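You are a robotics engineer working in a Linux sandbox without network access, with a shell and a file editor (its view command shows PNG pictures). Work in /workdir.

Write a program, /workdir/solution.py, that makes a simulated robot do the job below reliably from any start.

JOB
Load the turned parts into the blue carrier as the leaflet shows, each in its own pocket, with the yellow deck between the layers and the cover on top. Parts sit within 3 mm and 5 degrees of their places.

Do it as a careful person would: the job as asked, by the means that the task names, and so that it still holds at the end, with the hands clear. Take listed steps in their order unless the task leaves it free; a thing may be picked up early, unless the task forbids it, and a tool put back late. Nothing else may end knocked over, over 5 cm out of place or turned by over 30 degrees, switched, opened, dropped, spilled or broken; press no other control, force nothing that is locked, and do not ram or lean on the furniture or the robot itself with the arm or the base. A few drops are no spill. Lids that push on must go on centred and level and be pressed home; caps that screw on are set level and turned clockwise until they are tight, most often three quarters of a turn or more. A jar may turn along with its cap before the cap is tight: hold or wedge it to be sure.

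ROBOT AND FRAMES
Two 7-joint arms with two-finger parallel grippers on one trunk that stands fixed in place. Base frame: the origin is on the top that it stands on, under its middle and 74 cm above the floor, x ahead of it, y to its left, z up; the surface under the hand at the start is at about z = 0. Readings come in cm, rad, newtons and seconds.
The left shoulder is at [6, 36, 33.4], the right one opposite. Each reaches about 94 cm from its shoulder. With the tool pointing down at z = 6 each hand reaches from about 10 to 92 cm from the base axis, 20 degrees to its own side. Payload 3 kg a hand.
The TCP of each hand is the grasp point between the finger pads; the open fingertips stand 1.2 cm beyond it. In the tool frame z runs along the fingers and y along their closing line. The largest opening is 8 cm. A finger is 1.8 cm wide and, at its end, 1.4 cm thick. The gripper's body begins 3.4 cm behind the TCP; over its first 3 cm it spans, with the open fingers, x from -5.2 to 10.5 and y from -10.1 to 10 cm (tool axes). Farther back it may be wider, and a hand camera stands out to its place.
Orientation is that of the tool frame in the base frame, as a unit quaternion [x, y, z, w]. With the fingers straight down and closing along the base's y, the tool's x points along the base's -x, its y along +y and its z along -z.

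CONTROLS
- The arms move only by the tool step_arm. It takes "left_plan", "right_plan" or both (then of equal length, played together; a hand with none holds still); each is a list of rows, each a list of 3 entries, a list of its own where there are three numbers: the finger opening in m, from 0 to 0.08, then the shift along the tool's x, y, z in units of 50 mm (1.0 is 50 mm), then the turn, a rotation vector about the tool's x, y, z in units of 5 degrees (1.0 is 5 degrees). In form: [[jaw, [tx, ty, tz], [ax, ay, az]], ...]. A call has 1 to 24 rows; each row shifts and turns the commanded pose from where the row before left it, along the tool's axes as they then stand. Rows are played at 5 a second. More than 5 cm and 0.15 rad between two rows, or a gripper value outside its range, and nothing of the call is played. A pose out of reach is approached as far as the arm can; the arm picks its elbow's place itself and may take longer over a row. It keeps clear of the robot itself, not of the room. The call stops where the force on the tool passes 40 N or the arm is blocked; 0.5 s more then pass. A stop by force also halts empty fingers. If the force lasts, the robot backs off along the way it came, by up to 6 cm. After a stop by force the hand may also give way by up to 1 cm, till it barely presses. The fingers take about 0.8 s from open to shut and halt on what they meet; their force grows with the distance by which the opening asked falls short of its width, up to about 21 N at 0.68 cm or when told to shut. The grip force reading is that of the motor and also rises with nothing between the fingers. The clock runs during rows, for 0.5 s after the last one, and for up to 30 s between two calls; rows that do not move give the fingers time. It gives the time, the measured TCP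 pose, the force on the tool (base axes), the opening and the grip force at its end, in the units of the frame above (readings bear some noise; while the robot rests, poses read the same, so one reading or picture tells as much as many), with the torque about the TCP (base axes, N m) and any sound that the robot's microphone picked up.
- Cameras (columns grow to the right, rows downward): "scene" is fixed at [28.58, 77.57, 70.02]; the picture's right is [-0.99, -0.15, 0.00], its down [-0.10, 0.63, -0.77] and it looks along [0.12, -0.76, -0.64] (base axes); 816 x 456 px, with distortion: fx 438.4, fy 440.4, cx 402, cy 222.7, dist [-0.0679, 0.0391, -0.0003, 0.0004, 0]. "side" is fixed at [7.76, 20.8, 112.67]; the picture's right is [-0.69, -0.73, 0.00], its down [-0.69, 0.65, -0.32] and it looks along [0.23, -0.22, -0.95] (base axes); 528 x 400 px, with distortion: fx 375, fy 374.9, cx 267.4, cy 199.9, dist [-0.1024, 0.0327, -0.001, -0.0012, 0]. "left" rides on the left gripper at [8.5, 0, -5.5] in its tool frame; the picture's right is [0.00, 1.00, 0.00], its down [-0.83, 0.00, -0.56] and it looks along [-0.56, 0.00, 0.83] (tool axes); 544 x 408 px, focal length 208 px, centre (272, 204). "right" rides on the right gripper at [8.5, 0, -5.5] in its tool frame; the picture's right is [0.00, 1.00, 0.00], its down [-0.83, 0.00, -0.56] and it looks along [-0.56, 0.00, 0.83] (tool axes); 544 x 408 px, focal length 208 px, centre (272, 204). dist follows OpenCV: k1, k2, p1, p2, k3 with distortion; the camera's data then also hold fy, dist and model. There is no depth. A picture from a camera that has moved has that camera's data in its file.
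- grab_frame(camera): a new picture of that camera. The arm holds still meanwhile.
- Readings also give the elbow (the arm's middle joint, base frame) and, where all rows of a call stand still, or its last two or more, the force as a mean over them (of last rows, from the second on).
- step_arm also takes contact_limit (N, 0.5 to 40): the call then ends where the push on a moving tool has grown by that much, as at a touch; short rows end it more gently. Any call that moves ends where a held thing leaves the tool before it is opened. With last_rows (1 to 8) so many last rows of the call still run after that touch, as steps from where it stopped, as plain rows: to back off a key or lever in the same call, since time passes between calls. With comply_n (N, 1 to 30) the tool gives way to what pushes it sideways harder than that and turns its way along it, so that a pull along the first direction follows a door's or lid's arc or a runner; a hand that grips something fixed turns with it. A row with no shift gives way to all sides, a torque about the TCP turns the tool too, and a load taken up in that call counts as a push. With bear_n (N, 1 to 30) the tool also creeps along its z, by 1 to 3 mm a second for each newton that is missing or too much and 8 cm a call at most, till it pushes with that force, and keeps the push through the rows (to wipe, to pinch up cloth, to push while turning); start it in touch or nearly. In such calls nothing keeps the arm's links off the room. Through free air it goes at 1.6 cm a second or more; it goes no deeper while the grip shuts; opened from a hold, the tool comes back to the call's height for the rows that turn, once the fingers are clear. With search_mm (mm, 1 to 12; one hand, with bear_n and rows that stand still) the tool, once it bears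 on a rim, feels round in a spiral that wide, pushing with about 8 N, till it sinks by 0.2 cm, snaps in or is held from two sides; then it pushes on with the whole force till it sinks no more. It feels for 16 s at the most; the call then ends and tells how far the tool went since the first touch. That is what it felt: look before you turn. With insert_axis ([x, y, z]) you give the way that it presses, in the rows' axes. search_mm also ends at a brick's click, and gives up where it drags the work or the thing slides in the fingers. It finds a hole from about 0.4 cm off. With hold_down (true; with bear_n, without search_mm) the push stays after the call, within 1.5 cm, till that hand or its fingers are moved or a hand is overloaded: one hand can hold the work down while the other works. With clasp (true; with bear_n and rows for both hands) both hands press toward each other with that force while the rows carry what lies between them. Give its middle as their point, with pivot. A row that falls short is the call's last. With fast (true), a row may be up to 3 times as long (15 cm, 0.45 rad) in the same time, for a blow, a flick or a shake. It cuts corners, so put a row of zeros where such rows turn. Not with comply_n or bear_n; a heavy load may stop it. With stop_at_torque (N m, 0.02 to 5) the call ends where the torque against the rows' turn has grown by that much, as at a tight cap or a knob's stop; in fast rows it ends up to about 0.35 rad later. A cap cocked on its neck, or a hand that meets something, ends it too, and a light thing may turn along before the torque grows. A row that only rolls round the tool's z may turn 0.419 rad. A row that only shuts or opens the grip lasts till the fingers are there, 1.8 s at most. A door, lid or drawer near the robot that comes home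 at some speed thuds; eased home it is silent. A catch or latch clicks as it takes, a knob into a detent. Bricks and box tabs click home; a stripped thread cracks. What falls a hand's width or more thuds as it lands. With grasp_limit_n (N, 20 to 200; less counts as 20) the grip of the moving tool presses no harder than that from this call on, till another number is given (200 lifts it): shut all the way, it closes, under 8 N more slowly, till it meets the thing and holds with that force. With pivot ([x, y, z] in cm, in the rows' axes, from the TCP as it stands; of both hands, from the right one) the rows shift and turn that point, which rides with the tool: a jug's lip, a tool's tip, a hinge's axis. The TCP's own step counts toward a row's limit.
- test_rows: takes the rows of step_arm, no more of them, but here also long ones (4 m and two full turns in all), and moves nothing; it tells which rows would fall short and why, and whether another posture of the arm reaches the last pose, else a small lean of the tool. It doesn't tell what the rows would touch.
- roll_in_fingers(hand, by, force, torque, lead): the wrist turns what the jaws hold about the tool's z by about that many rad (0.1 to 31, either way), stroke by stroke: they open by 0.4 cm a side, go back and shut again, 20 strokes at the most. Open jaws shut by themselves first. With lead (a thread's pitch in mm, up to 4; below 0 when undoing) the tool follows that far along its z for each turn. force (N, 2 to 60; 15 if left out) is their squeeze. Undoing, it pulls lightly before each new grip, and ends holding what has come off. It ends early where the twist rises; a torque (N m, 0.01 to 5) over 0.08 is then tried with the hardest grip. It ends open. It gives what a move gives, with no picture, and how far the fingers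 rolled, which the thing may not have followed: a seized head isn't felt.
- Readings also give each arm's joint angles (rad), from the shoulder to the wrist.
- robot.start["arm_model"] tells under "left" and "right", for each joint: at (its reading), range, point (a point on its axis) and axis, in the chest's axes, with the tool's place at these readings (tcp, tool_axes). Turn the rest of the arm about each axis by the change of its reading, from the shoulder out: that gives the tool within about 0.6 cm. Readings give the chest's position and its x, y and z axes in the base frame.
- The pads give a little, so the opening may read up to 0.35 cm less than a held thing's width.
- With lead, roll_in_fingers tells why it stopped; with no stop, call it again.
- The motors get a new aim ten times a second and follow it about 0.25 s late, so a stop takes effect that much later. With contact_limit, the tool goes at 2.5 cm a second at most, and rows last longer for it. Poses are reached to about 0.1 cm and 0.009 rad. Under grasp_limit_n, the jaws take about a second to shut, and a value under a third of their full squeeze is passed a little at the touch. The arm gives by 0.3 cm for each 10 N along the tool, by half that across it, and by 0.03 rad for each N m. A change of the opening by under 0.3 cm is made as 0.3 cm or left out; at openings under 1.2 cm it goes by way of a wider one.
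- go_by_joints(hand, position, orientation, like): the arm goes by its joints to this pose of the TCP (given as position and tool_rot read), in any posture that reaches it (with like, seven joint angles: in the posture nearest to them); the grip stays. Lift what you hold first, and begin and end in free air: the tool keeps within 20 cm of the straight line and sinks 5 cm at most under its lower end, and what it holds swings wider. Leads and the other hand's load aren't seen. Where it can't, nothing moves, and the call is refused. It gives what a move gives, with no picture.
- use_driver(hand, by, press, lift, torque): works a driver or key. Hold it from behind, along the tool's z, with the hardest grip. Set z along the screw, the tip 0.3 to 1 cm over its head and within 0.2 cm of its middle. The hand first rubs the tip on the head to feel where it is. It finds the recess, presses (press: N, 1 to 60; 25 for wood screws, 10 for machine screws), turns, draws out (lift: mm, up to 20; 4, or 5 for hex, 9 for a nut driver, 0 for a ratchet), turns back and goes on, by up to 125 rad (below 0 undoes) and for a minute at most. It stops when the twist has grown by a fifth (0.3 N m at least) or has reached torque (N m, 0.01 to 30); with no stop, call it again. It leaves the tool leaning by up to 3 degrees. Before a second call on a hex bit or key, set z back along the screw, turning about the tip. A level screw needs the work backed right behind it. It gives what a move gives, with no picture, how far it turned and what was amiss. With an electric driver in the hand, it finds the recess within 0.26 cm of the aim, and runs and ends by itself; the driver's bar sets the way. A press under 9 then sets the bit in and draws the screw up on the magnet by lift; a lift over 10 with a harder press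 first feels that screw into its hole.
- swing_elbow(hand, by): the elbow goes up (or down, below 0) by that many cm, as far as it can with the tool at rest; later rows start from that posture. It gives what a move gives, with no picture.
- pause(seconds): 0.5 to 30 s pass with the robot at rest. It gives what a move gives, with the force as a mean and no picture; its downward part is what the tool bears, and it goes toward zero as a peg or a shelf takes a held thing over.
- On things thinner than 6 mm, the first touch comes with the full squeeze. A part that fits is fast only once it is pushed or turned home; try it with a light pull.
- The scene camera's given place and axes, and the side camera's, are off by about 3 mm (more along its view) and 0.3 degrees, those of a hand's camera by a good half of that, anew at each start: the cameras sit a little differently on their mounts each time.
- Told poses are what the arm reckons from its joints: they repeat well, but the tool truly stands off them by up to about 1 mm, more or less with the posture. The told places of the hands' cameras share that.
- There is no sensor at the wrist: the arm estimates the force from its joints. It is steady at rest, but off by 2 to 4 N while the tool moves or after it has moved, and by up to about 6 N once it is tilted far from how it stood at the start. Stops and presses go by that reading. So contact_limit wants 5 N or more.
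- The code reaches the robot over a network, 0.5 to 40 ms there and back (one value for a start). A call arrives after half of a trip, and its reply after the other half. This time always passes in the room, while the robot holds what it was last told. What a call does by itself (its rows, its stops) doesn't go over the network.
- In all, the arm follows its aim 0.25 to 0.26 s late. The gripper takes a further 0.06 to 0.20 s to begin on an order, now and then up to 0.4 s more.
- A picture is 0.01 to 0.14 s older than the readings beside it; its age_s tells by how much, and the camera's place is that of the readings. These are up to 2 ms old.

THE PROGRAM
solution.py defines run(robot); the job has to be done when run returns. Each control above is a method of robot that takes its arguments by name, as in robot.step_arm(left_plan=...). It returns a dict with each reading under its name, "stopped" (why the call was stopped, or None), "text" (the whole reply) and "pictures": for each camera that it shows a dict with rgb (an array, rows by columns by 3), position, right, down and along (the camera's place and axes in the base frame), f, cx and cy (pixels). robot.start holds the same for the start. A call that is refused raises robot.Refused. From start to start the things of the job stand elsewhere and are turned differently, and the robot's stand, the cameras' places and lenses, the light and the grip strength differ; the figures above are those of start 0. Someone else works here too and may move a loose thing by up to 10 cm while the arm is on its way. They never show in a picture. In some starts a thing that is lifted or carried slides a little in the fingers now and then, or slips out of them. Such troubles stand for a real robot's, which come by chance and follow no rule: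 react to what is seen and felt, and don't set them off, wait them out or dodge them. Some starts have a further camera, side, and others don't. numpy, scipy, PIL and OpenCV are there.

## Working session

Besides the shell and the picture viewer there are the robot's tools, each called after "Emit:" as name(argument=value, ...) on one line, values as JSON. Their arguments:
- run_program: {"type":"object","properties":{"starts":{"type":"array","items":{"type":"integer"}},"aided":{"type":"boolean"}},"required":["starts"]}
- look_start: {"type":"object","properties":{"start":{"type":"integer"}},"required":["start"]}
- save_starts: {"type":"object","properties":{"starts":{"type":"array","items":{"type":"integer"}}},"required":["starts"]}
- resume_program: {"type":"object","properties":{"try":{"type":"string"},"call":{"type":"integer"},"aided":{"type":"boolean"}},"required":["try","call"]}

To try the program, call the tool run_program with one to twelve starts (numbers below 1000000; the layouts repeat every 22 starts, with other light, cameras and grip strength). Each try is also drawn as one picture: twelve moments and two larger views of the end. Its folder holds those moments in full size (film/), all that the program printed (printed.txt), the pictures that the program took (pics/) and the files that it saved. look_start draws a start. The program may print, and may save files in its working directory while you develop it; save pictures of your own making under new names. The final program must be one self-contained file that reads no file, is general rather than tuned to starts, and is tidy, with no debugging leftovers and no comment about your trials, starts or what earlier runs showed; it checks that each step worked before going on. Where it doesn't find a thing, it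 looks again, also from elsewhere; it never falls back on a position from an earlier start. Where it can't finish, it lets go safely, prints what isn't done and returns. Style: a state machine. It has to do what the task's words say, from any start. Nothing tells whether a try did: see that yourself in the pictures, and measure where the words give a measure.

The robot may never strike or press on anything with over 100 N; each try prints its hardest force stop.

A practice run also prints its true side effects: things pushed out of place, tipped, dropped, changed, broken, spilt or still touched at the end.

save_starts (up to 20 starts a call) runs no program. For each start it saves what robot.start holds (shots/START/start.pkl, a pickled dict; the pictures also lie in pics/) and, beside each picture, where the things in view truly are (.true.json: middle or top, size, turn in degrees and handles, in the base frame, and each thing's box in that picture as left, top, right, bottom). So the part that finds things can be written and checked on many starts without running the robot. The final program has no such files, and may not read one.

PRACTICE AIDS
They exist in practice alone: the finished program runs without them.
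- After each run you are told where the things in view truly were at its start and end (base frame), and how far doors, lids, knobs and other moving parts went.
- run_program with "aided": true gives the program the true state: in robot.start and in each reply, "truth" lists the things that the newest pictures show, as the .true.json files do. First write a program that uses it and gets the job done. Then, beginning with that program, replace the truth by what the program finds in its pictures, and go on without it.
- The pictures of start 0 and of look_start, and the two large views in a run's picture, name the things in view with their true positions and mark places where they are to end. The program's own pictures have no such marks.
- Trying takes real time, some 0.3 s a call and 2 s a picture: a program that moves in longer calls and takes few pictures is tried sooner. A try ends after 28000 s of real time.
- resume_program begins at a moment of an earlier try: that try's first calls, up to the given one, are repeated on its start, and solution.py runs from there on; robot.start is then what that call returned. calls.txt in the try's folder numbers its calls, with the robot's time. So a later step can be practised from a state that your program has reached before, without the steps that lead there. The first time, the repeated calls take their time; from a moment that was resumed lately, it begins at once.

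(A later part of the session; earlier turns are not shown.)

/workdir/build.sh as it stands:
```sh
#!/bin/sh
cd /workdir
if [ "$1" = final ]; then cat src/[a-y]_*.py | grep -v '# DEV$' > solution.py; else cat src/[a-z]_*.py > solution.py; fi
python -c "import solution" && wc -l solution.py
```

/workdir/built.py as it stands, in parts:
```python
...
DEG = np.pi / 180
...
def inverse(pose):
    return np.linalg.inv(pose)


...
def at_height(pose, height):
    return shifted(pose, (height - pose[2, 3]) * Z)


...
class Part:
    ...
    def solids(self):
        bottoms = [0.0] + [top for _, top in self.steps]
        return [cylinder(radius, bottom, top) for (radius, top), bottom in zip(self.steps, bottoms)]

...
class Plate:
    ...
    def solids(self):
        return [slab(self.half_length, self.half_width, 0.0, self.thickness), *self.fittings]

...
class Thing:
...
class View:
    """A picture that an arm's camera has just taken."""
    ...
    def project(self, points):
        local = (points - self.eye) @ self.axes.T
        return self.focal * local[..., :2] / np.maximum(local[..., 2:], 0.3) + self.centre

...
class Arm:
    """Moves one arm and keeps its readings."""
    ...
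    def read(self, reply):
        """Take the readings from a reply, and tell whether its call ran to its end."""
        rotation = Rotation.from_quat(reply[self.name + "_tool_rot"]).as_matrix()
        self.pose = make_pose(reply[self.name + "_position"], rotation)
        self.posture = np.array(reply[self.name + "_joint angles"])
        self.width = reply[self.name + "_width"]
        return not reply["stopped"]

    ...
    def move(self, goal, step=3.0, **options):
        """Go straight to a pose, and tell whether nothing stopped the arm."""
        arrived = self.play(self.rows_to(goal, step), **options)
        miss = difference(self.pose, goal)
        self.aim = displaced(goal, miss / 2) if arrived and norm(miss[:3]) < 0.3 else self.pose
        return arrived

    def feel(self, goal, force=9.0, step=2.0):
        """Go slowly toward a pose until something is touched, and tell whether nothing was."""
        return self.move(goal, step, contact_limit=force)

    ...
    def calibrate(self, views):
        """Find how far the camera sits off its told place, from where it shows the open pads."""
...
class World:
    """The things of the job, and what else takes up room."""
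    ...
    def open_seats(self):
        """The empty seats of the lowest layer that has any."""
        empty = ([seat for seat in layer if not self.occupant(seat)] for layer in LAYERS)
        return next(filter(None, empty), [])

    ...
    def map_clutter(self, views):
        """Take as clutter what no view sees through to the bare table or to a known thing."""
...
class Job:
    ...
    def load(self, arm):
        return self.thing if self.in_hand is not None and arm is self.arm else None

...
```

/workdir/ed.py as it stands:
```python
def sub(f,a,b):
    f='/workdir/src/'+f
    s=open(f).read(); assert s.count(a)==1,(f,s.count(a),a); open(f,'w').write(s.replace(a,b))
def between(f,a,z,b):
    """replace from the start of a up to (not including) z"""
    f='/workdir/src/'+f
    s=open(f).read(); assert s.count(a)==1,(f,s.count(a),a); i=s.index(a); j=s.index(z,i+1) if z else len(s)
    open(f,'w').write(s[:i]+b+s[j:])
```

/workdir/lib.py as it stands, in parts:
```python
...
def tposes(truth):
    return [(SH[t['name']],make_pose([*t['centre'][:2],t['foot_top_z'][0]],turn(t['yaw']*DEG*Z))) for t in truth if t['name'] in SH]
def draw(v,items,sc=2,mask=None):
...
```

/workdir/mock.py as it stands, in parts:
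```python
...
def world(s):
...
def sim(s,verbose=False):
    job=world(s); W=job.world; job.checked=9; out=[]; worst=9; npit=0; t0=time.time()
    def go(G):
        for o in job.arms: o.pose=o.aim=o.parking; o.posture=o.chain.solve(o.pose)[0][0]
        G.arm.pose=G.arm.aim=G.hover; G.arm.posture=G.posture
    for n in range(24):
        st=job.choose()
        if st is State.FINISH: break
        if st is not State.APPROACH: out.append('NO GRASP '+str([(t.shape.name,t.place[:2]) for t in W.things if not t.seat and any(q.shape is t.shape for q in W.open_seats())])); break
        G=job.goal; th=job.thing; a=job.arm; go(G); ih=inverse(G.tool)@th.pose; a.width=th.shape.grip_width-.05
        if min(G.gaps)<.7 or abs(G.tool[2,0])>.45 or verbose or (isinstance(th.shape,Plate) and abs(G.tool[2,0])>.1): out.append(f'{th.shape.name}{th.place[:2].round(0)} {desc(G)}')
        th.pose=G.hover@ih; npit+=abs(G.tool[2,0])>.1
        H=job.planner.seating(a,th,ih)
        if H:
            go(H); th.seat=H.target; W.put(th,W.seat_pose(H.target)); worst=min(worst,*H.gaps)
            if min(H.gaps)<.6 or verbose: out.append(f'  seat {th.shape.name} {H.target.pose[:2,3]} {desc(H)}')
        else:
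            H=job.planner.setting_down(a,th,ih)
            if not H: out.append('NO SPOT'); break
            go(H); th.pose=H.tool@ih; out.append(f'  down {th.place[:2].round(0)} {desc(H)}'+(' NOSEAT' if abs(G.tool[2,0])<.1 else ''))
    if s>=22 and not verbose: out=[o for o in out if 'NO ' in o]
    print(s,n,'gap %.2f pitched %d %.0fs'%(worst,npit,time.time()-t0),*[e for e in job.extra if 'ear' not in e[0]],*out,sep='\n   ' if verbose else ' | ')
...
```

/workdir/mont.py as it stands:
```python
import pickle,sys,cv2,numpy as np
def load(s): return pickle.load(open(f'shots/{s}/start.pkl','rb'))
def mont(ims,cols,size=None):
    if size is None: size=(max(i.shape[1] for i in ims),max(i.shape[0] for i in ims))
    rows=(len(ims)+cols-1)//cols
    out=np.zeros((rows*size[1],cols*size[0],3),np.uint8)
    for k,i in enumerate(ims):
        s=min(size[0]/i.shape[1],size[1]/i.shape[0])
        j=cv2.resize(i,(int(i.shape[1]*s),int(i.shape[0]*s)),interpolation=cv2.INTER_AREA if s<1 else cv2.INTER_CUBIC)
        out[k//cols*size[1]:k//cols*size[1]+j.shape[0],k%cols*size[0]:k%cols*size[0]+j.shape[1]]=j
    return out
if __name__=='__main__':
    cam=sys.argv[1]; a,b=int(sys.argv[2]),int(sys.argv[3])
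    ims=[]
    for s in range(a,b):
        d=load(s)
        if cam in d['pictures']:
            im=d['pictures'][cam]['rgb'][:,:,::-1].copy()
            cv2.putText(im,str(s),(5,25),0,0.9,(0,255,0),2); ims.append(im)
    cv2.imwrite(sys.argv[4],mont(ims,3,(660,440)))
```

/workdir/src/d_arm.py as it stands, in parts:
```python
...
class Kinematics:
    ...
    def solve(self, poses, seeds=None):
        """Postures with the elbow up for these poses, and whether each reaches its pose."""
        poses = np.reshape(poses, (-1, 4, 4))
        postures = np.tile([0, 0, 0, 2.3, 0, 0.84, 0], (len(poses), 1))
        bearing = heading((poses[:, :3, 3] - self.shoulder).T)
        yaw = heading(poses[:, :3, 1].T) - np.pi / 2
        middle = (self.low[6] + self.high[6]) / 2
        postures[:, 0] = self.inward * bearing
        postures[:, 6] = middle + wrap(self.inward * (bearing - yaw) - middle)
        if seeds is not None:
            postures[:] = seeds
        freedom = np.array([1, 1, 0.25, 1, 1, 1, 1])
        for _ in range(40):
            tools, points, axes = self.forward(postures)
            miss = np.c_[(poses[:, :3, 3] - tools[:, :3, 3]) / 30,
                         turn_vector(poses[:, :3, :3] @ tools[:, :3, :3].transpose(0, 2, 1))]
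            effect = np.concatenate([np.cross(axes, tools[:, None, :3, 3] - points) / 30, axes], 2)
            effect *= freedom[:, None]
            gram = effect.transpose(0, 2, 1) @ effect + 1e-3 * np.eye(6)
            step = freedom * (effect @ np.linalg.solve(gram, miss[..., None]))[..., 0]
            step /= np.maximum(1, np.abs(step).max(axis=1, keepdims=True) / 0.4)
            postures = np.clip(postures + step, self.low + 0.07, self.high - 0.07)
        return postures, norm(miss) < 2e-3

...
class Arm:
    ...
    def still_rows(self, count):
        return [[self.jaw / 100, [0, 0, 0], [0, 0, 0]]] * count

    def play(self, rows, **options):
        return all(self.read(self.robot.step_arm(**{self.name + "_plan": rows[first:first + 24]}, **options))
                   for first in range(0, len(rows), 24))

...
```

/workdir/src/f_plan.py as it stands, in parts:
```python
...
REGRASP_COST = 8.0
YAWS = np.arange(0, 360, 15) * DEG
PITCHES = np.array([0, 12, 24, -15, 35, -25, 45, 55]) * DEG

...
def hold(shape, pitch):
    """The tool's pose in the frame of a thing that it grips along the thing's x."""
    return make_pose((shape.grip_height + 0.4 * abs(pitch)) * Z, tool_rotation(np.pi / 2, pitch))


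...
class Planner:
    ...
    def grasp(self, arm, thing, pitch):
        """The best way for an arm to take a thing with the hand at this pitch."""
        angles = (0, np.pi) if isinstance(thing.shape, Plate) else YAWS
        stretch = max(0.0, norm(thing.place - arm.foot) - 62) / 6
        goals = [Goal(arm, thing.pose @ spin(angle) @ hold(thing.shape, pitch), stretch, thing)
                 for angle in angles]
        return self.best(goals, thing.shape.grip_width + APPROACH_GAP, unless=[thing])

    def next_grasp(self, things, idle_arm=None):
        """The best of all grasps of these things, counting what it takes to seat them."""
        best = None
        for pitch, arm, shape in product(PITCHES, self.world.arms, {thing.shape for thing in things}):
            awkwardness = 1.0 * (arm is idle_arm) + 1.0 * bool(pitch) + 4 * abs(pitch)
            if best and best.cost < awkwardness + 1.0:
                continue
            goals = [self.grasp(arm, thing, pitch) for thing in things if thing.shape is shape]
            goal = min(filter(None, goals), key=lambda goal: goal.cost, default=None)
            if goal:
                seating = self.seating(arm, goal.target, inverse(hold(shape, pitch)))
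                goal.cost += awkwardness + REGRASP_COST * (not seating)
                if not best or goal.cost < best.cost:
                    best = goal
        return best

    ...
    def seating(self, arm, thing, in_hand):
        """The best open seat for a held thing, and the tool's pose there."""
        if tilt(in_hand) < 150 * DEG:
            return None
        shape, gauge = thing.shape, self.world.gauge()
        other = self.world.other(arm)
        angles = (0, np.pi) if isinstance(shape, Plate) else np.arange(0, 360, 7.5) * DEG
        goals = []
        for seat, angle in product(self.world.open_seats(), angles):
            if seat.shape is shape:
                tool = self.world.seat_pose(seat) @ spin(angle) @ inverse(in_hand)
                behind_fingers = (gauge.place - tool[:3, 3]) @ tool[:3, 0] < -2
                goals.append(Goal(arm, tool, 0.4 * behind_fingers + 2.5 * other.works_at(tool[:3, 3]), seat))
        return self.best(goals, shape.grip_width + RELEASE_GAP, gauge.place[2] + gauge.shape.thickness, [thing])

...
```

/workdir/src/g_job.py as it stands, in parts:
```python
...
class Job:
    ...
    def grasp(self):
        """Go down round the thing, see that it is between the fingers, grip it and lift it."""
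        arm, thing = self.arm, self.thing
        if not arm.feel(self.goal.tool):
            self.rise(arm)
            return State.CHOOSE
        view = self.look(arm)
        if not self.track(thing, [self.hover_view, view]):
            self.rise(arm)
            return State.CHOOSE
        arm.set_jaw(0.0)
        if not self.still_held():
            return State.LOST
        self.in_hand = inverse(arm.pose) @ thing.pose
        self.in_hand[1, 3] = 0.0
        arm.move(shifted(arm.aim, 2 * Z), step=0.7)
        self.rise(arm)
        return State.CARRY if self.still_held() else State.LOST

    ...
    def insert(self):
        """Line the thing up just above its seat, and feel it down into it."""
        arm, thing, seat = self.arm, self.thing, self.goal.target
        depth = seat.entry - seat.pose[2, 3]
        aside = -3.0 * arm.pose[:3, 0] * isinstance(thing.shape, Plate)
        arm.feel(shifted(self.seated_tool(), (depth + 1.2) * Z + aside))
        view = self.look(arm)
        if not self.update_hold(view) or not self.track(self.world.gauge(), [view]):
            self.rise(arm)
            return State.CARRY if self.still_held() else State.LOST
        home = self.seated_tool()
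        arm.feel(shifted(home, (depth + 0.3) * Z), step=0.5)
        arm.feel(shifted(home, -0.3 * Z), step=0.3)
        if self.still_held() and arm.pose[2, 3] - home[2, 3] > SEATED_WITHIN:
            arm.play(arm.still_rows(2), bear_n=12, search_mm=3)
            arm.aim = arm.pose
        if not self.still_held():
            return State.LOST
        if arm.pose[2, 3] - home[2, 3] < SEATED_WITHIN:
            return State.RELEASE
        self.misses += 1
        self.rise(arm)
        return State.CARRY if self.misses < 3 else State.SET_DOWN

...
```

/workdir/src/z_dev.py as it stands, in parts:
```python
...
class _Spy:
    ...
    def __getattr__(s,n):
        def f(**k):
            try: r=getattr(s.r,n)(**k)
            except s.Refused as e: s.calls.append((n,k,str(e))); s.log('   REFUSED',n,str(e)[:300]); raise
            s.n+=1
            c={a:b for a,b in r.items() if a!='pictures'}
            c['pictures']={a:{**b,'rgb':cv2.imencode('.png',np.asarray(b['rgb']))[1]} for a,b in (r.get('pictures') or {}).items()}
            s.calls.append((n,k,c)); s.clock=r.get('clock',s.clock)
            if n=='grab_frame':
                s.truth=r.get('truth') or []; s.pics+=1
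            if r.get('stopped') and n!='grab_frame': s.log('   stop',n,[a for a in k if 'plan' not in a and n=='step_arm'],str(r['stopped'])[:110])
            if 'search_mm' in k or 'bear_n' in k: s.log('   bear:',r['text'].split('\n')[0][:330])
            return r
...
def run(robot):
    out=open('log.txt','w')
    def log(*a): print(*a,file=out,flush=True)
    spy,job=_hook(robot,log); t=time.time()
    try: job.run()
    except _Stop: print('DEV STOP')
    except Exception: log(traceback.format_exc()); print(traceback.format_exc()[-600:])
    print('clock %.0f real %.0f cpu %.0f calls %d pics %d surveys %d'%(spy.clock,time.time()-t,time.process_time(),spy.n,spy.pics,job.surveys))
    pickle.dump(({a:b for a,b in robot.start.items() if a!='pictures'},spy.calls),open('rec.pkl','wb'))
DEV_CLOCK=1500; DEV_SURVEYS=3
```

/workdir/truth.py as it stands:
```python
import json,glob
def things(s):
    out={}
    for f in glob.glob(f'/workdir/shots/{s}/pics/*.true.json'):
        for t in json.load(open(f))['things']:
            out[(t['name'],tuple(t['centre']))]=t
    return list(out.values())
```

```bash
cd /workdir && python - <<'E'
from ed import *
sub('d_arm.py','self.low + 0.07, self.high - 0.07','self.low + 0.04, self.high - 0.04')
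sub('f_plan.py','YAWS = np.arange(0, 360, 15) * DEG','YAWS = np.arange(0, 360, 7.5) * DEG')
sub('f_plan.py','else np.arange(0, 360, 7.5) * DEG','else YAWS')
sub('f_plan.py','''                seating = self.seating(arm, goal.target, inverse(hold(shape, pitch)))
                goal.cost += awkwardness + REGRASP_COST * (not seating)
''','''                due = any(seat.shape is shape for seat in self.world.open_seats())
                regrasp = due and not self.seating(arm, goal.target, inverse(hold(shape, pitch)))
                goal.cost += awkwardness + REGRASP_COST * regrasp
''')
sub('f_plan.py','np.array([0, 12, 24, -15, 35, -25, 45, 55])','np.array([0, 12, -12, 20, -20, 35, 45, 55])')
sub('g_job.py','''            arm.play(arm.still_rows(2), bear_n=12, search_mm=3)''','''            arm.play(arm.still_rows(2), bear_n=12, search_mm=3, insert_axis=(-arm.aim[2, :3]).tolist())''')
E
(python mock.py 1 2 4 5 8 9 24 26 27 29 30 > tmp/m1.txt &  python mock.py 11 17 18 19 20 21 33 36 38 52 74 > tmp/m2.txt; wait); cat tmp/m1.txt tmp/m2.txt | sed 's/ c[0-9.]* g/ g/g; s#/[0-9.]*##g; s/|   down [^|]*//g'
```

```text
1 | 16 | gap 0.76 pitched 4 29s | spacer[19. 44.] l y32 p45 g1.6 | bush[ 23. -37.] r y5 p35 g3.5 
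2 | 16 | gap 0.68 pitched 5 35s | bush[ 14. -49.] r y-50 p45 g3.6 | cover[ 50. -41.] r y-1 p12 g4.5
4 | 16 | gap 0.76 pitched 4 29s | spacer[ 25. -45.] r y-60 p35 g2.4 
5 | 16 | gap 0.76 pitched 6 28s | bush[ 17. -49.] r y-46 p35 g3.9 
8 | 18 | gap 0.76 pitched 9 61s | spacer[  9. -58.] r y-80 p35 g6.5 | spacer[ 17. -48.] r y-39 p45 g3.1 | bush[ 22. -33.] r y-50 p55 g0.6 
9 | 16 | gap 0.76 pitched 5 24s | spacer[ 23. -41.] r y-44 p35 g1.1 | cover[ 51. -41.] r y-1 p12 g4.9
24 | 16 | gap 0.67 pitched 7 38s
26 | 15 | gap 0.67 pitched 3 32s
27 | 16 | gap 0.76 pitched 7 33s
29 | 17 | gap 0.76 pitched 6 34s
30 | 18 | gap 0.76 pitched 8 58s
11 | 16 | gap 0.68 pitched 7 38s | spigot[  8. -55.] r y-81 p35 g6.0 | bush[ 16. -23.] l y122 p45 g0.7 | cover[ 50. -34.] r y174 p12 g2.8
17 | 16 | gap 0.76 pitched 6 51s | bush[ 15. -51.] r y-68 p35 g2.5 | spigot[ 14. -45.] r y-45 p55 g2.5 | cover[ 49. -36.] r y4 p12 g1.6
18 | 16 | gap 0.76 pitched 6 57s | spacer[22. 41.] l y60 p45 g3.4 | deck[50. 43.] l y0 p12 g10.1 
19 | 16 | gap 0.76 pitched 6 33s | spacer[20. 33.] l y5 p45 g2.4 | bush[ 10. -50.] r y-72 p45 g3.4 
20 | 15 | gap 0.76 pitched 5 24s | spacer[ 11. -47.] r y-67 p55 g1.9 
21 | 16 | gap 0.76 pitched 7 52s | spacer[ 25. -31.] l y-148 p-0 g0.7 | spacer[11. 48.] l y59 p55 g2.8 | deck[50. 38.] l y-4 p12 g6.4 | spigot[30. 40.] l y67 p45 g2.4 
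33 | 16 | gap 0.68 pitched 7 26s
36 | 15 | gap 0.75 pitched 4 27s
38 | 15 | gap 0.75 pitched 5 29s
52 | 17 | gap 0.68 pitched 8 55s
74 | 14 | gap 0.76 pitched 8 65s | NO GRASP [('bush', array([ 16.063, -32.759]))]
```

```bash
cd /workdir && python - <<'E'
from ed import *
sub('g_job.py','''        if not arm.feel(self.goal.tool):
''','''        if not (arm.move(at_height(self.goal.tool, 8.0)) and arm.feel(self.goal.tool)):
''')
sub('z_dev.py',"            try: r=getattr(s.r,n)(**k)\n","            t0=time.time()\n            try: r=getattr(s.r,n)(**k)\n")
sub('z_dev.py',"            s.n+=1\n","            s.n+=1; s.old[n]=s.old.get(n,0)+time.time()-t0\n")
sub('z_dev.py',"    pickle.dump(","    print({a:int(b) for a,b in spy.old.items()},time.strftime('%H:%M:%S'))\n    pickle.dump(")
sub('z_dev.py',"DEV_CLOCK=1500","DEV_CLOCK=800")
E
./build.sh
```

```text
1439 solution.py
```

Emit:
run_program(starts=[0,8,18], aided=true)

```text
start 0: the program ran to its end; ended at 800 s after 462 calls; force stops 0; side effects: none; picture: runs/009_start0/film.png
truly, at the start (base frame, cm): yellow middle deck middle [49.1, 6.4, 1.8], turned -95.0 degrees; blue carrier cover middle [49.4, -29.1, 1.5], turned -90.0 degrees; large turned spacer middle [42.3, 39.8, 2.5], turned -90.0 degrees; bored bush middle [41.1, 29.3, 1.8], turned -33.0 degrees; large turned spacer middle [13.3, 18.6, 2.5], turned -15.0 degrees; stepped spigot middle [36.9, 11.4, 1.8], turned 93.0 degrees; large turned spacer middle [22.1, 14.7, 2.5], turned -145.0 degrees; bored bush middle [16.0, -47.2, 1.8], turned 37.0 degrees; large turned spacer middle [50.3, -49.7, 2.5], turned -170.0 degrees; bored bush middle [52.4, 29.9, 1.8], turned -154.0 degrees; large turned spacer middle [26.8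, -35.4, 2.5], turned 152.0 degrees; stepped spigot middle [8.4, -20.5, 1.8], turned 153.0 degrees; large turned spacer middle [34.4, -57.8, 2.5], turned -87.0 degrees; bored bush middle [29.5, -45.1, 1.8], turned -15.0 degrees; ear defenders middle [66.0, 44.0, 4.1], turned -70.0 degrees; leaflet middle [69.5, -1.5, 13.3], turned -90.0 degrees
truly, at the end (base frame, cm): yellow middle deck middle [49.1, 6.4, 1.8], turned -95.0 degrees; blue carrier cover middle [49.4, -29.1, 1.5], turned -90.0 degrees; large turned spacer middle [27.5, -10.0, 3.6], turned -176.0 degrees; bored bush middle [41.1, 29.3, 1.8], turned -33.0 degrees; large turned spacer middle [35.5, -17.2, 3.6], turned 178.0 degrees; stepped spigot middle [36.9, 11.4, 1.8], turned 93.0 degrees; large turned spacer middle [35.5, -2.7, 3.6], turned -170.0 degrees; bored bush middle [16.0, -47.2, 1.8], turned 37.0 degrees; large turned spacer middle [35.6, -10.0, 3.6], turned -120.0 degrees; bored bush middle [52.4, 29.9, 1.8], turned -154.0 degrees; large turned spacer middle [26.8, -35.4, 2.5], turned 152.0 degrees; stepped spigot middle [8.4, -20.5, 1.8], turned 153.0 degrees; large turned spacer middle [27.6, -17.1, 3.6], turned 113.0 degrees; bored bush middle [29.5, -45.1, 1.8], turned -15.0 degrees; blue carrier base middle [31.5, -10.0, 6.1], turned -90.0 degrees; leaflet middle [69.5, -1.5, 13.3], turned -90.0 degrees
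DEV STOP
clock 800 real 998 cpu 404 calls 352 pics 52 surveys 3
{'step_arm': 364, 'go_by_joints': 115, 'pause': 46, 'grab_frame': 37} 09:52:21

start 8: the program ran to its end; ended at 461 s after 435 calls; force stops 0; side effects: none; picture: runs/009_start8/film.png
truly, at the start (base frame, cm): yellow middle deck middle [43.5, 0.4, 1.8], turned -90.0 degrees; blue carrier cover middle [43.3, -32.3, 1.5], turned -94.0 degrees; large turned spacer middle [10.8, 4.0, 2.5], turned -88.0 degrees; bored bush middle [2.5, 17.7, 1.8], turned 83.0 degrees; large turned spacer middle [31.3, 29.0, 2.5], turned 70.0 degrees; stepped spigot middle [17.9, 9.9, 1.8], turned -125.0 degrees; large turned spacer middle [3.1, 10.5, 2.5], turned 81.0 degrees; bored bush middle [21.8, -32.9, 1.8], turned -87.0 degrees; large turned spacer middle [17.1, -47.5, 2.5], turned 156.0 degrees; bored bush middle [40.9, 27.3, 1.8], turned 104.0 degrees; large turned spacer middle [24.2, -58.4, 2.5], turned -32.0 degrees; stepped spigot middle [27.7, -47.8, 1.8], turned 62.0 degrees; large turned spacer middle [9.3, -57.9, 2.5], turned 3.0 degrees; bored bush middle [42.9, -53.7, 1.8], turned 53.0 degrees; leaflet middle [63.8, -19.2, 13.3], turned -89.0 degrees; ear defenders middle [61.0, 39.0, 4.1], turned -70.0 degrees
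truly, at the end (base frame, cm): yellow middle deck middle [43.5, 0.4, 1.8], turned -90.0 degrees; blue carrier cover middle [43.3, -32.3, 1.5], turned -94.0 degrees; large turned spacer middle [10.8, 4.0, 2.5], turned -88.0 degrees; large turned spacer middle [31.3, 29.0, 2.5], turned 70.0 degrees; stepped spigot middle [17.9, 9.9, 1.8], turned -125.0 degrees; bored bush middle [21.8, -32.9, 1.8], turned -87.0 degrees; large turned spacer middle [17.1, -47.5, 2.5], turned 156.0 degrees; bored bush middle [40.9, 27.3, 1.8], turned 104.0 degrees; large turned spacer middle [24.2, -58.4, 2.5], turned -32.0 degrees; stepped spigot middle [27.7, -47.8, 1.8], turned 62.0 degrees; large turned spacer middle [9.3, -57.9, 2.5], turned 3.0 degrees; bored bush middle [42.9, -53.7, 1.8], turned 53.0 degrees
Not done. Not in the carrier: spacer, spacer, spacer, spacer, spacer, spacer, deck, bush, bush, spigot, spigot, bush, bush, cover
clock 461 real 581 cpu 261 calls 236 pics 8 surveys 1
{'step_arm': 231, 'go_by_joints': 26, 'pause': 6, 'grab_frame': 7} 09:45:26

start 18: the program ran to its end; ended at 802 s after 298 calls; force stops 0; side effects: none; picture: runs/009_start18/film.png
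truly, at the start (base frame, cm): yellow middle deck middle [49.7, 43.2, 1.8], turned -90.0 degrees; blue carrier cover middle [48.2, 4.4, 1.5], turned -91.0 degrees; large turned spacer middle [22.2, 40.6, 2.5], turned -157.0 degrees; bored bush middle [33.1, 68.1, 1.8], turned 1.0 degrees; large turned spacer middle [26.2, 50.6, 2.5], turned 113.0 degrees; stepped spigot middle [20.4, 66.1, 1.8], turned -31.0 degrees; large turned spacer middle [36.2, 45.7, 2.5], turned -105.0 degrees; bored bush middle [12.2, -19.5, 1.8], turned -62.0 degrees; large turned spacer middle [27.1, -0.9, 2.5], turned 175.0 degrees; bored bush middle [35.6, 60.5, 1.8], turned 17.0 degrees; large turned spacer middle [14.5, 2.8, 2.5], turned 3.0 degrees; stepped spigot middle [31.3, -25.5, 1.8], turned 54.0 degrees; large turned spacer middle [46.1, -17.4, 2.5], turned -146.0 degrees; bored bush middle [15.5, -11.4, 1.8], turned -153.0 degrees; leaflet middle [69.8, 20.4, 13.3], turned -93.0 degrees; blue carrier base middle [31.5, 20.0, 6.1], turned -90.0 degrees
truly, at the end (base frame, cm): yellow middle deck middle [49.7, 43.2, 1.8], turned -90.0 degrees; blue carrier cover middle [48.2, 4.4, 1.5], turned -91.0 degrees; large turned spacer middle [22.2, 40.6, 2.5], turned -157.0 degrees; bored bush middle [33.1, 68.1, 1.8], turned 1.0 degrees; large turned spacer middle [26.2, 50.6, 2.5], turned 113.0 degrees; stepped spigot middle [20.4, 66.1, 1.8], turned -31.0 degrees; large turned spacer middle [46.5, 68.0, 2.5], turned 23.0 degrees; bored bush middle [12.2, -19.5, 1.8], turned -62.0 degrees; large turned spacer middle [35.6, 27.1, 3.6], turned -36.0 degrees; bored bush middle [35.6, 60.5, 1.8], turned 17.0 degrees; large turned spacer middle [14.5, 2.8, 2.5], turned 3.0 degrees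; stepped spigot middle [31.3, -25.5, 1.8], turned 54.0 degrees; large turned spacer middle [46.1, -17.4, 2.5], turned -146.0 degrees; bored bush middle [15.5, -11.4, 1.8], turned -153.0 degrees; ear defenders middle [66.0, 74.0, 4.1], turned -70.0 degrees
DEV STOP
clock 802 real 961 cpu 198 calls 298 pics 56 surveys 2
{'step_arm': 491, 'go_by_joints': 179, 'pause': 48, 'grab_frame': 34} 09:51:44
```

```bash
cd /workdir && cat > lg.sh <<'E'
#!/bin/sh
# compact log: only states with choices, bad fits, stops
grep -v -E '^   (feel .* True|fit#[0-9]+ [a-z]+ [0-9]+ [0-9]+ [0-9.]+  d|stop step_arm ..contact_limit)' $1/log.txt | sed -E 's/ +/ /g; s/\[ /[/g; s/ call /#/' | cut -c1-${2:-150} | awk '/^[A-Z_]+ t=/{printf "%s %s ",$1,$2; next}{print}'
E
chmod +x lg.sh; ./lg.sh runs/009_start0 | head -70; echo; ./lg.sh runs/009_start8 400 | head -12
```

```text
BEGIN t=0#0 SURVEY t=3#3  mounts [0.05 -0.24 0.02] [0.16 0.14 -0.26]
 15 cover(49.4,-29.2) deck(49.1,6.5) carrier(31.6,-10.0) spacer(13.2,18.6) spacer(34.1,-57.9) spacer(42.3,39.8) spacer(22.0,14.8) spigot(8.5,-20.5) bu
CHOOSE t=38#32  > left spacer [42.33 39.82 3.83] yaw 7 pitch 0 cost 0.7 [3.38 6.96] [-0.11 -0.3 -0. 2.82 0. 0.62 0.03] cpu 0.6
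APPROACH t=38#32 GRASP t=50#38  width 4.74 in_hand [-0.03 0. 3.89]
CARRY t=59#45  > left spacer [27.61 -9.97 4.94] yaw -79 pitch 0 cost 0.2 [3.26 3.02] [1.13 0.09 -0. 2.36 0. 0.69 -0.26] cpu 0.3
INSERT t=63#48 RELEASE t=72#53 CHOOSE t=77#58  > right spacer [50.21 -49.81 3.78] yaw -4 pitch -0 cost 1.2 [2.91 6.32] [-0.3 -0.02 0. 2.51 0. 0.65 -0.23] cpu 1.0
APPROACH t=77#58 GRASP t=88#65  width 4.74 in_hand [0.07 0. 3.89]
CARRY t=98#72  > right spacer [35.59 -9.9 4.94] yaw 46 pitch -0 cost 2.9 [2.4 3.79] [0.72 -0.21 -0. 2.73 0. 0.62 -0.08] cpu 0.4
INSERT t=102#75  feel right [35.52 -9.99 4.68] False miss [-0. -0.06 0.25] [0.13 -0.06 0.07] w 4.74 F [0.2, 0.6, 1.6]
RELEASE t=111#80 CHOOSE t=117#85  > right spacer [22. 14.78 3.87] yaw -255 pitch -0 cost 0.1 [2.55 3.51] [1.27 0.16 0. 2.27 0. 0.71 -0.57] cpu 0.9
APPROACH t=117#85 GRASP t=121#89  width 4.77 in_hand [-0.04 0. 3.89]
CARRY t=130#96  > right spacer [35.47 -2.86 4.98] yaw 80 pitch -0 cost 3.8 [1.25 3.56] [0.84 -0.07 -0. 2.57 0. 0.64 -0.55] cpu 0.4
INSERT t=133#99  feel right [35.52 -2.82 4.7 ] False miss [-0.01 0.06 0.28] [0. -0.16 0.04] w 4.77 F [-1.7, 0.9, -0.4]
RELEASE t=143#104 CHOOSE t=147#109  > right spacer [13.24 18.59 3.85] yaw -270 pitch -0 cost 0.1 [3.16 3.66] [1.44 0.2 0. 2.21 0. 0.73 -0.13] cpu 0.6
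APPROACH t=147#109 GRASP t=152#113  width 4.74 in_hand [-0.01 0. 3.87]
CARRY t=161#120  > right spacer [35.5 -17.21 4.95] yaw -78 pitch 0 cost 5.3 [1.09 4.18] [0.57 -0.35 -0.01 2.86 0. 0.63 1.93] cpu 0.3
INSERT t=165#123  feel right [35.51 -17.28 4.67] False miss [0.04 0.04 0.29] [-0.05 0.2 -0.15] w 4.74 F [-1.0, -0.2, 0.1]
RELEASE t=175#128 SURVEY t=180#133  mounts [0.05 -0.21 0.04] [0.11 0.14 -0.25]
 14 cover(49.4,-29.3) deck(49.2,6.4) carrier(31.6,-10.1) spacer*(35.6,-17.3) spacer*(35.6,-10.1) spacer*(27.6,-10.1) spacer(34.1,-57.9) bush(15.7,-47.
CHOOSE t=212#161  > right spacer [34.12 -57.93 3.88] yaw -52 pitch -12 cost 5.7 [2.23 0.84] [-0.56 -0.39 -0.14 2.97 -0.28 0.37 0.47] cpu 5.2
APPROACH t=212#161 GRASP t=227#167  width 4.71 in_hand [0.86 0. 3.87]
CARRY t=237#174  fit#39 spacer 1 14 0.45 BAD d [0.1 -0.07 -0.01] [-0.66 -0.6 -0.02] true-err [0.12 -0.05 -0.04] tilt 0
 fit#39 spacer 1 14 0.45 BAD d [0.11 -0.07 -0.01] [-0.72 -0.66 -0.02] true-err [0.13 -0.05 -0.04] tilt 0
SET_DOWN t=242#178  feel right [27.02 21.53 3.46] False miss [-0.04 0.05 0.42] [-0.02 0.01 -0.41] w 4.71 F [-2.5, 1.0, 0.6]
CHOOSE t=275#184  > left spacer [26.96 21.55 3.94] yaw -15 pitch 20 cost 6.7 [7.01 0.93] [0.56 -0.48 -0.01 2.92 0.1 1.04 0.22] cpu 5.7
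APPROACH t=275#184 GRASP t=292#191  width 4.74 in_hand [-1.32 0. 3.76]
CARRY t=301#198  > left spacer [27.59 -17.27 5.04] yaw 60 pitch 20 cost 14.4 [0.75 -0.86] [1.13 0.21 0.02 2.25 0.55 0.53 1.75] cpu 0.4
INSERT t=305#201  feel left [27.58 -17.18 4.75] False miss [0. -0.04 0.32] [0.06 -0.01 -0.01] w 4.74 F [0.2, 2.1, 0.7]
RELEASE t=315#206 SURVEY t=320#211  mounts [0.07 -0.23 0.03] [0.16 0.16 -0.26]
 13 cover(49.4,-29.2) deck(49.1,6.4) carrier(31.6,-10.0) spacer*(35.6,-17.2) spacer*(35.6,-10.0) spacer*(27.6,-10.0) spigot(36.9,11.5) spigot(8.5,-20.
CHOOSE t=352#239  > left spacer [26.95 -35.32 3.93] yaw -180 pitch -20 cost 16.1 [1.9 -1.69] [1.2 0.87 0.01 1.11 0.33 1.3 -2.05] cpu 3.0
APPROACH t=352#239  REFUSED go_by_joints it found no way there; nothing moved
 swing left [26.95 -35.32 19. ] False miss [15. 68.12 13.96] [28.28 3.81 117.91] w 6.6 F 
CHOOSE t=363#242  > left spacer [26.95 -35.32 3.93] yaw -180 pitch -20 cost 15.9 [1.9 -1.69] [1.2 0.87 0.01 1.11 0.33 1.3 -2.05] cpu 2.6
APPROACH t=363#242  REFUSED go_by_joints it found no way there; nothing moved
 swing left [26.95 -35.32 19. ] False miss [14.46 42.39 8. ] [13.64 -1.42 59.34] w 6.6 F 
CHOOSE t=368#244  > left spacer [26.95 -35.32 3.93] yaw -180 pitch -20 cost 15.9 [1.9 -1.69] [1.2 0.87 0.01 1.11 0.33 1.3 -2.05] cpu 2.7
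APPROACH t=368#244  REFUSED go_by_joints it found no way there; nothing moved
 swing left [26.95 -35.32 19. ] False miss [14.44 42.43 8. ] [13.73 -1.56 59.17] w 6.6 F 
CHOOSE t=372#245  > left spacer [26.95 -35.32 3.93] yaw -180 pitch -20 cost 15.9 [1.9 -1.69] [1.2 0.87 0.01 1.11 0.33 1.3 -2.05] cpu 2.8
APPROACH t=372#245  REFUSED go_by_joints it found no way there; nothing moved
 swing left [26.95 -35.32 19. ] False miss [14.44 42.43 7.99] [13.73 -1.56 59.17] w 6.6 F 
CHOOSE t=376#246  > left spacer [26.95 -35.32 3.93] yaw -180 pitch -20 cost 15.9 [1.9 -1.69] [1.2 0.87 0.01 1.11 0.33 1.3 -2.05] cpu 2.9
APPROACH t=376#246  REFUSED go_by_joints it found no way there; nothing moved
 swing left [26.95 -35.32 19. ] False miss [14.44 42.43 8. ] [13.73 -1.56 59.17] w 6.6 F 
CHOOSE t=379#247  > left spacer [26.95 -35.32 3.93] yaw -180 pitch -20 cost 15.9 [1.9 -1.69] [1.2 0.87 0.01 1.11 0.33 1.3 -2.05] cpu 2.8
APPROACH t=379#247  REFUSED go_by_joints it found no way there; nothing moved
 swing left [26.95 -35.32 19. ] False miss [14.44 42.43 8. ] [13.73 -1.56 59.17] w 6.6 F 
CHOOSE t=383#248  > left spacer [26.95 -35.32 3.93] yaw -180 pitch -20 cost 15.9 [1.9 -1.69] [1.2 0.87 0.01 1.11 0.33 1.3 -2.05] cpu 2.7
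APPROACH t=383#248  REFUSED go_by_joints it found no way there; nothing moved
 swing left [26.95 -35.32 19. ] False miss [14.44 42.43 8. ] [13.73 -1.56 59.17] w 6.6 F 
CHOOSE t=386#249  > left spacer [26.95 -35.32 3.93] yaw -180 pitch -20 cost 15.9 [1.9 -1.69] [1.2 0.87 0.01 1.11 0.33 1.3 -2.05] cpu 2.8
APPROACH t=386#249  REFUSED go_by_joints it found no way there; nothing moved
 swing left [26.95 -35.32 19. ] False miss [14.44 42.43 7.99] [13.73 -1.56 59.17] w 6.6 F 
CHOOSE t=390#250  > left spacer [26.95 -35.32 3.93] yaw -180 pitch -20 cost 15.9 [1.9 -1.69] [1.2 0.87 0.01 1.11 0.33 1.3 -2.05] cpu 2.7
APPROACH t=390#250  REFUSED go_by_joints it found no way there; nothing moved
 swing left [26.95 -35.32 19. ] False miss [14.44 42.43 8. ] [13.73 -1.56 59.17] w 6.6 F 
CHOOSE t=394#251  > left spacer [26.95 -35.32 3.93] yaw -180 pitch -20 cost 15.9 [1.9 -1.69] [1.2 0.87 0.01 1.11 0.33 1.3 -2.05] cpu 3.4
APPROACH t=394#251  REFUSED go_by_joints it found no way there; nothing moved
 swing left [26.95 -35.32 19. ] False miss [14.44 42.43 7.99] [13.73 -1.56 59.17] w 6.6 F 
CHOOSE t=398#252  > left spacer [26.95 -35.32 3.93] yaw -180 pitch -20 cost 15.9 [1.9 -1.69] [1.2 0.87 0.01 1.11 0.33 1.3 -2.05] cpu 3.4
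APPROACH t=398#252  REFUSED go_by_joints it found no way there; nothing moved
 swing left [26.95 -35.32 19. ] False miss [14.44 42.43 8. ] [13.73 -1.56 59.17] w 6.6 F 
CHOOSE t=402#253  > left spacer [26.95 -35.32 3.93] yaw -180 pitch -20 cost 15.9 [1.9 -1.69] [1.2 0.87 0.01 1.11 0.33 1.3 -2.05] cpu 3.3
APPROACH t=402#253  REFUSED go_by_joints it found no way there; nothing moved
 swing left [26.95 -35.32 19. ] False miss [14.44 42.43 8. ] [13.73 -1.56 59.17] w 6.6 F 
CHOOSE t=406#254  > left spacer [26.95 -35.32 3.93] yaw -180 pitch -20 cost 15.9 [1.9 -1.69] [1.2 0.87 0.01 1.11 0.33 1.3 -2.05] cpu 3.4
APPROACH t=406#254  REFUSED go_by_joints it found no way there; nothing moved
 swing left [26.95 -35.32 19. ] False miss [14.44 42.43 8. ] [13.73 -1.56 59.17] w 6.6 F 
CHOOSE t=410#255  > left spacer [26.95 -35.32 3.93] yaw -180 pitch -20 cost 15.9 [1.9 -1.69] [1.2 0.87 0.01 1.11 0.33 1.3 -2.05] cpu 3.4

BEGIN t=0#0 SURVEY t=4#4  mounts [-0.01 0. 0.06] [0.13 -0.04 -0.01]
 15 cover(43.4,-32.3) deck(43.4,0.4) carrier(26.6,-15.0) spacer(9.3,-58.0) spacer(17.1,-47.6) spacer(24.2,-58.4) spigot(27.7,-47.9) spacer(10.7,4.1) spacer(31.2,29.0) spacer(3.0,10.6) spigot(17.8,10.0) bush(43.0,-53.7) bush(21.9,-32.8) bush(40.9,27.4) bush(2.4,17.8)
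CHOOSE t=39#33  > right spacer [31.19 29.05 3.76] yaw -200 pitch 0 cost 2.7 [4.21 4.52] [1.2 0.6 -0. 1.58 -0. 0.96 -1.6 ] cpu 1.3
APPROACH t=39#33  REFUSED go_by_joints it found no way there; nothing moved
 swing right [31.19 29.05 19. ] False miss [10.45 -59.75 20.96] [-15.13 8.45 -105.36] w 6.59 F 
CHOOSE t=47#35  > right spacer [31.19 29.05 3.76] yaw -200 pitch 0 cost 1.5 [4.21 4.52] [1.2 0.6 -0. 1.58 -0. 0.96 -1.6 ] cpu 1.4
APPROACH t=47#35  REFUSED go_by_joints it found no way there; nothing moved
 swing right [31.19 29.05 19. ] False miss [10.5 -36.51 11.46] [-7.01 3.4 -52.82] w 6.59 F 
CHOOSE t=51#37  > right spacer [31.19 29.05 3.76] yaw -260 pitch -0 cost 1.4 [2.88 4.52] [1.2 0.6 -0. 1.58 -0. 0.96 -0.55] cpu 1.3
APPROACH t=51#37  REFUSED go_by_joints it found no way there; nothing moved
 swing right [31.19 29.05 19. ] False miss [10.49 -36.53 11.47] [-4.07 6.24 6.93] w 6.59 F 
CHOOSE t=53#38  > right spacer [31.19 29.05 3.76] yaw -260 pitch -0 cost 1.4 [2.88 4.52] [1.2 0.6 -0. 1.58 -0. 0.96 -0.55] cpu 1.4
```

```bash
cd /workdir && ./lg.sh runs/009_start18 170 | head -24; grep -A3 -E "^RELEASE" runs/009_start0/log.txt | grep spacer | cut -c1-140; grep -A2 SURVEY runs/009_start0/log.txt | grep cover
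```

```text
BEGIN t=0#0 SURVEY t=4#4  mounts [0.05 0.1 -0.28] [-0.12 0.1 0.33]
 16 cover(48.2,4.4) deck(49.6,43.2) carrier(31.5,20.0) spacer(22.2,40.6) spacer(26.1,50.5) spacer(36.1,45.7) spacer(14.5,2.8) spacer(46.0,-17.2) spacer(27.1,-1.0) spigot(
CHOOSE t=43#35  > left spacer [27.1 -0.96 3.79] yaw -67 pitch -0 cost 0.4 [3.22 3.03] [1.05 -0.12 -0. 2.63 -0. 0.63 -0.13] cpu 0.6
APPROACH t=43#35 GRASP t=56#41  width 4.77 in_hand [0.03 0. 3.82]
CARRY t=65#48  > left spacer [35.45 27.19 4.82] yaw 82 pitch -0 cost 2.6 [1.36 5.22] [0.27 -0.51 0.03 2.99 0.02 0.65 1.71] cpu 0.4
INSERT t=69#51  feel left [35.51 27.21 4.59] False miss [-0.02 -0.06 0.3 ] [-0.18 0.04 0.16] w 4.77 F [0.1, 0.9, -2.0]
RELEASE t=78#56 SURVEY t=83#61  mounts [0.04 0.1 -0.32] [-0.08 0.1 0.33]
 14 cover(48.2,4.2) deck(49.6,43.3) carrier(31.5,20.0) spacer(36.1,45.6) spacer(26.1,50.5) spacer(22.1,40.6) spacer(14.5,2.9) spacer(46.0,-17.4) spigot(20.3,66.1) spigot(
CHOOSE t=116#89  > left spacer [36.11 45.63 3.75] yaw -22 pitch 0 cost 3.2 [3.1 0.95] [-0.31 -0.47 -0. 2.96 -0. 0.65 -0.7 ] cpu 4.0
APPROACH t=116#89 GRASP t=130#94  width 4.74 in_hand [0.06 0. 3.76]
CARRY t=140#101  > left spacer [35.48 27.23 4.82] yaw 84 pitch -0 cost 3.8 [1.37 1.27] [0.25 -0.5 0.05 2.99 0.03 0.66 1.73] cpu 0.4
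INSERT t=145#104  feel left [35.52 27.13 7.12] False miss [-0.06 0.05 2.77] [-0.1 0.04 -0. ] w 4.74 F [-0.3, -0.8, -1.7]
 feel left [35.52 27.18 6.25] False miss [-0. -0.03 3.62] [-0.06 0.07 -0. ] w 4.74 F [0.5, 0.4, -1.7]
 feel left [35.52 27.18 4.55] False miss [-0. -0.04 5.32] [-0.06 0.07 -0. ] w 4.74 F [-0.3, 0.1, -2.7]
 bear: clock: 169.4
CARRY t=171#111  > left spacer [35.52 27.18 4.85] yaw 84 pitch -0 cost 3.2 [1.47 1.27] [0.26 -0.5 0.04 2.99 0.02 0.66 1.74] cpu 0.3
INSERT t=173#114  feel left [35.52 27.16 7.13] False miss [0.01 -0.06 2.72] [0.03 0.14 0.16] w 4.74 F [-1.2, -0.2, 0.0]
 feel left [35.54 27.19 6.24] False miss [0.01 -0.1 3.62] [0.04 0.15 0. ] w 4.74 F [-0.3, -1.0, -1.9]
 feel left [35.54 27.19 4.54] False miss [0.03 -0.11 5.32] [0.03 -0.02 -0. ] w 4.74 F [0.5, -1.4, -2.6]
 bear: clock: 197.4
CARRY t=199#121  > left spacer [35.54 27.19 4.84] yaw 84 pitch -0 cost 3.2 [1.51 1.27] [0.26 -0.5 0.04 2.99 0.02 0.66 1.74] cpu 0.3
INSERT t=201#124  feel left [35.51 27.17 7.14] False miss [-0.03 0.01 2.72] [0.02 -0.17 0.16] w 4.74 F [-0.8, -1.6, -1.3]
 feel left [35.51 27.17 6.26] False miss [-0.05 0.03 3.6 ] [-0.07 -0.07 -0.16] w 4.74 F [0.1, 0.2, -2.1]
 feel left [35.51 27.17 4.56] False miss [-0.05 0.02 5.31] [-0.07 -0.07 -0.16] w 4.74 F [0.0, -0.1, -3.1]
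   fit#13 spacer 1 46 0.96  d [-0.06  0.2   0.16] [-0.  0.  0.] true-err [-0.02  0.22  0.12] tilt 0
   fit#18 spacer 1 41 0.85  d [-0.02 -0.08  0.11] [ 0.  0. -0.] true-err [-0.13 -0.1   0.09] tilt 0
   fit#23 spacer 1 43 0.90  d [-0.03 -0.11  0.42] [ 0. -0. -0.] true-err [-0.06 -0.22  0.41] tilt 0
   fit#28 spacer 1 40 0.83  d [0.03 0.24 0.49] [-0. -0.  0.] true-err [-0.06  0.1   0.47] tilt 0
   fit#44 spacer 1 46 0.96  d [-0.03 -0.05  0.46] [-0.  0.  0.] true-err [-0.06 -0.2   0.48] tilt 0
   15 cover(49.4,-29.2) deck(49.1,6.5) carrier(31.6,-10.0) spacer(13.2,18.6) spacer(34.1,-57.9) spacer(42.3,39.8) spacer(22.0,14.8) spigot(8.5,-20.5) bush(15.7,-47.4) spigot(36.9,11.4) spacer(50.2,-49.8) spacer(26.8,-35.6) bush(29.2,-45.3) bush(52.4,30.0) bush(41.2,29.3)
   14 cover(49.4,-29.3) deck(49.2,6.4) carrier(31.6,-10.1) spacer*(35.6,-17.3) spacer*(35.6,-10.1) spacer*(27.6,-10.1) spacer(34.1,-57.9) bush(15.7,-47.4) spigot(36.9,11.5) spigot(8.5,-20.4) spacer(26.9,-35.6) bush(52.4,29.9) bush(29.2,-45.4) bush(41.2,29.4)
   13 cover(49.4,-29.2) deck(49.1,6.4) carrier(31.6,-10.0) spacer*(35.6,-17.2) spacer*(35.6,-10.0) spacer*(27.6,-10.0) spigot(36.9,11.5) spigot(8.5,-20.5) bush(15.7,-47.4) bush(29.4,-45.4) spacer(26.9,-35.3) bush(41.1,29.3) bush(52.4,29.9)
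```

```bash
cd /workdir && cat >> lib.py <<'E'
def rec(run):
    """views of a recorded run, numbered from 1, with calibrated mounts"""
    start,calls=pickle.load(open(glob.glob(f'/workdir/runs/{run}')[0]+'/rec.pkl','rb'))
    arms={n:Arm(NS(start=start),n) for n in('left','right')}; V=[None]
    for i,(n,k,c) in enumerate(calls):
        if isinstance(c,str) or n=='test_rows': continue
        if n=='grab_frame':
            if k['camera'] not in arms: V.append(None); continue
            p=dict(c['pictures'][k['camera']]); p['rgb']=cv2.imdecode(p['rgb'],1)
            v=View(p,arms[k['camera']]); v.truth=c.get('truth') or []; v.call=i; V.append(v)
        else:
            for a in arms.values(): a.read(c)
    for a in arms.values(): a.calibrate([v for v in V[1:9] if v.arm is a])
    return V,list(arms.values()),calls
def crop(im,c,r,sc=2):
    im=cv2.copyMakeBorder(im,400,400,400,400,0); x,y=(np.array(c)*sc+400).astype(int); return im[y-r:y+r,x-r:x+r]
E
python - <<'E'
from lib import *
V,arms,calls=rec('009_start0')
ims=[]
for i,p in ((23,(35.5,-2.8,6)),(28,(35.5,-17.2,6)),(44,(27.5,-17.2,6))):
    v=V[i]; ims.append(crop(draw(v,[],4),v.project(np.array(p)),200,4))
for i in (39,42,27): ims.append(crop(draw(V[i],[],2),(272,280),200,2))
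cv2.imwrite('tmp/m.png',mont(ims,3))
E
```

```text
(no output)
```

View /workdir/tmp/m.png

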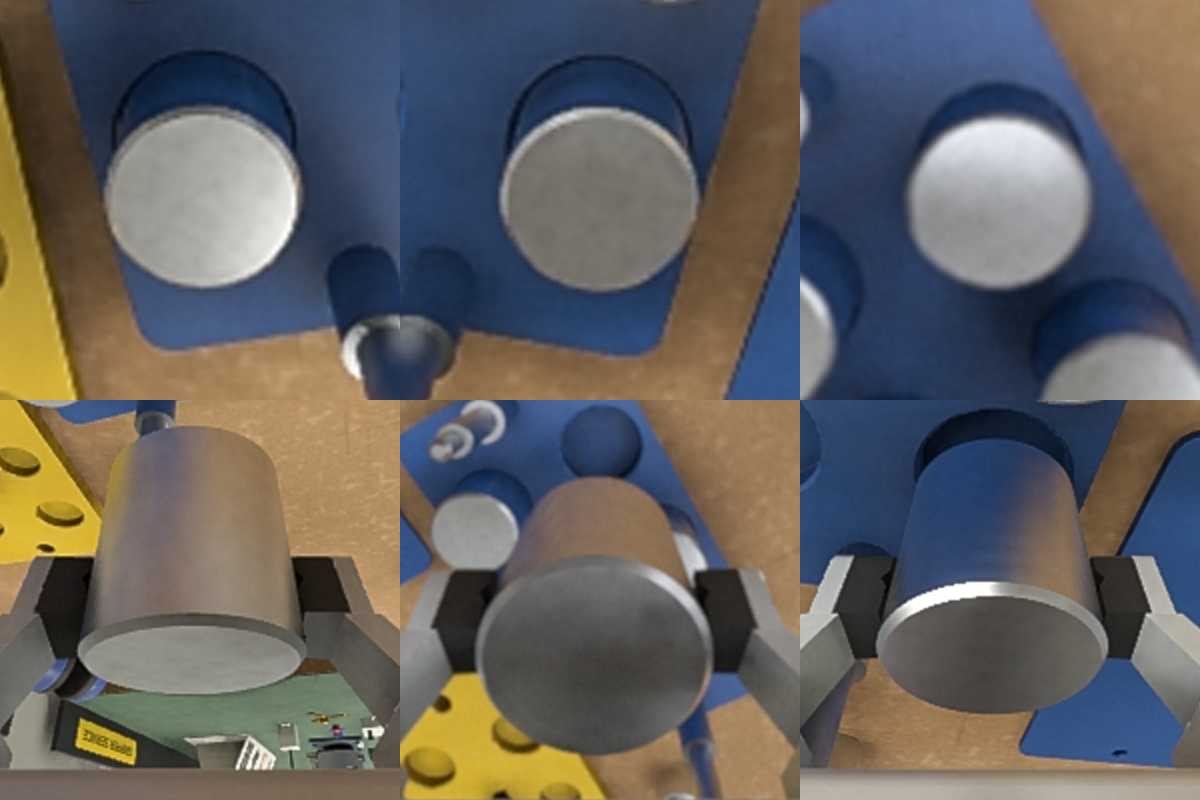

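```bash
cd /workdir && cat > t_clut.py <<'E'
from lib import *
ims=[]
def survey_views(V,calls):
    out=[];i=1
    while i<len(V):
        if V[i].tool[2,3]>32: out.append(V[i:i+8]); i+=8
        else: i+=1
    return out
for r in sys.argv[1:]:
    V,arms,calls=rec(r)
    for views in survey_views(V,calls)[:2]:
        W=World(arms); T={(t['name'],tuple(t['centre'])):t for v in views for t in v.truth}
        W.things=[Thing(a,b) for a,b in tposes(T.values())]; W.map_clutter(views)
        im=np.full((330,640,3),255,np.uint8); P=lambda p:(int(320-p[1]*3.2),int(280-p[0]*3.2))
        for p in W.bare_table: cv2.circle(im,P(p),2,(180,255,180),-1)
        for p in W.clutter[np.argsort(W.clutter[:,2])]: cv2.circle(im,P(p),2,(int(255-p[2]*9),0,int(p[2]*9)),-1)
        for t in W.things: cv2.polylines(im,[cv2.convexHull(np.array([P(p) for p in t.solids[0]]))],True,(0,0,0),1)
        for v in views: cv2.drawMarker(im,P(v.eye),(0,128,0),0,8)
        ims.append(im)
cv2.imwrite('tmp/m.png',mont(ims,2))
E
python t_clut.py 009_start0 009_start18
```

```text
(no output)
```

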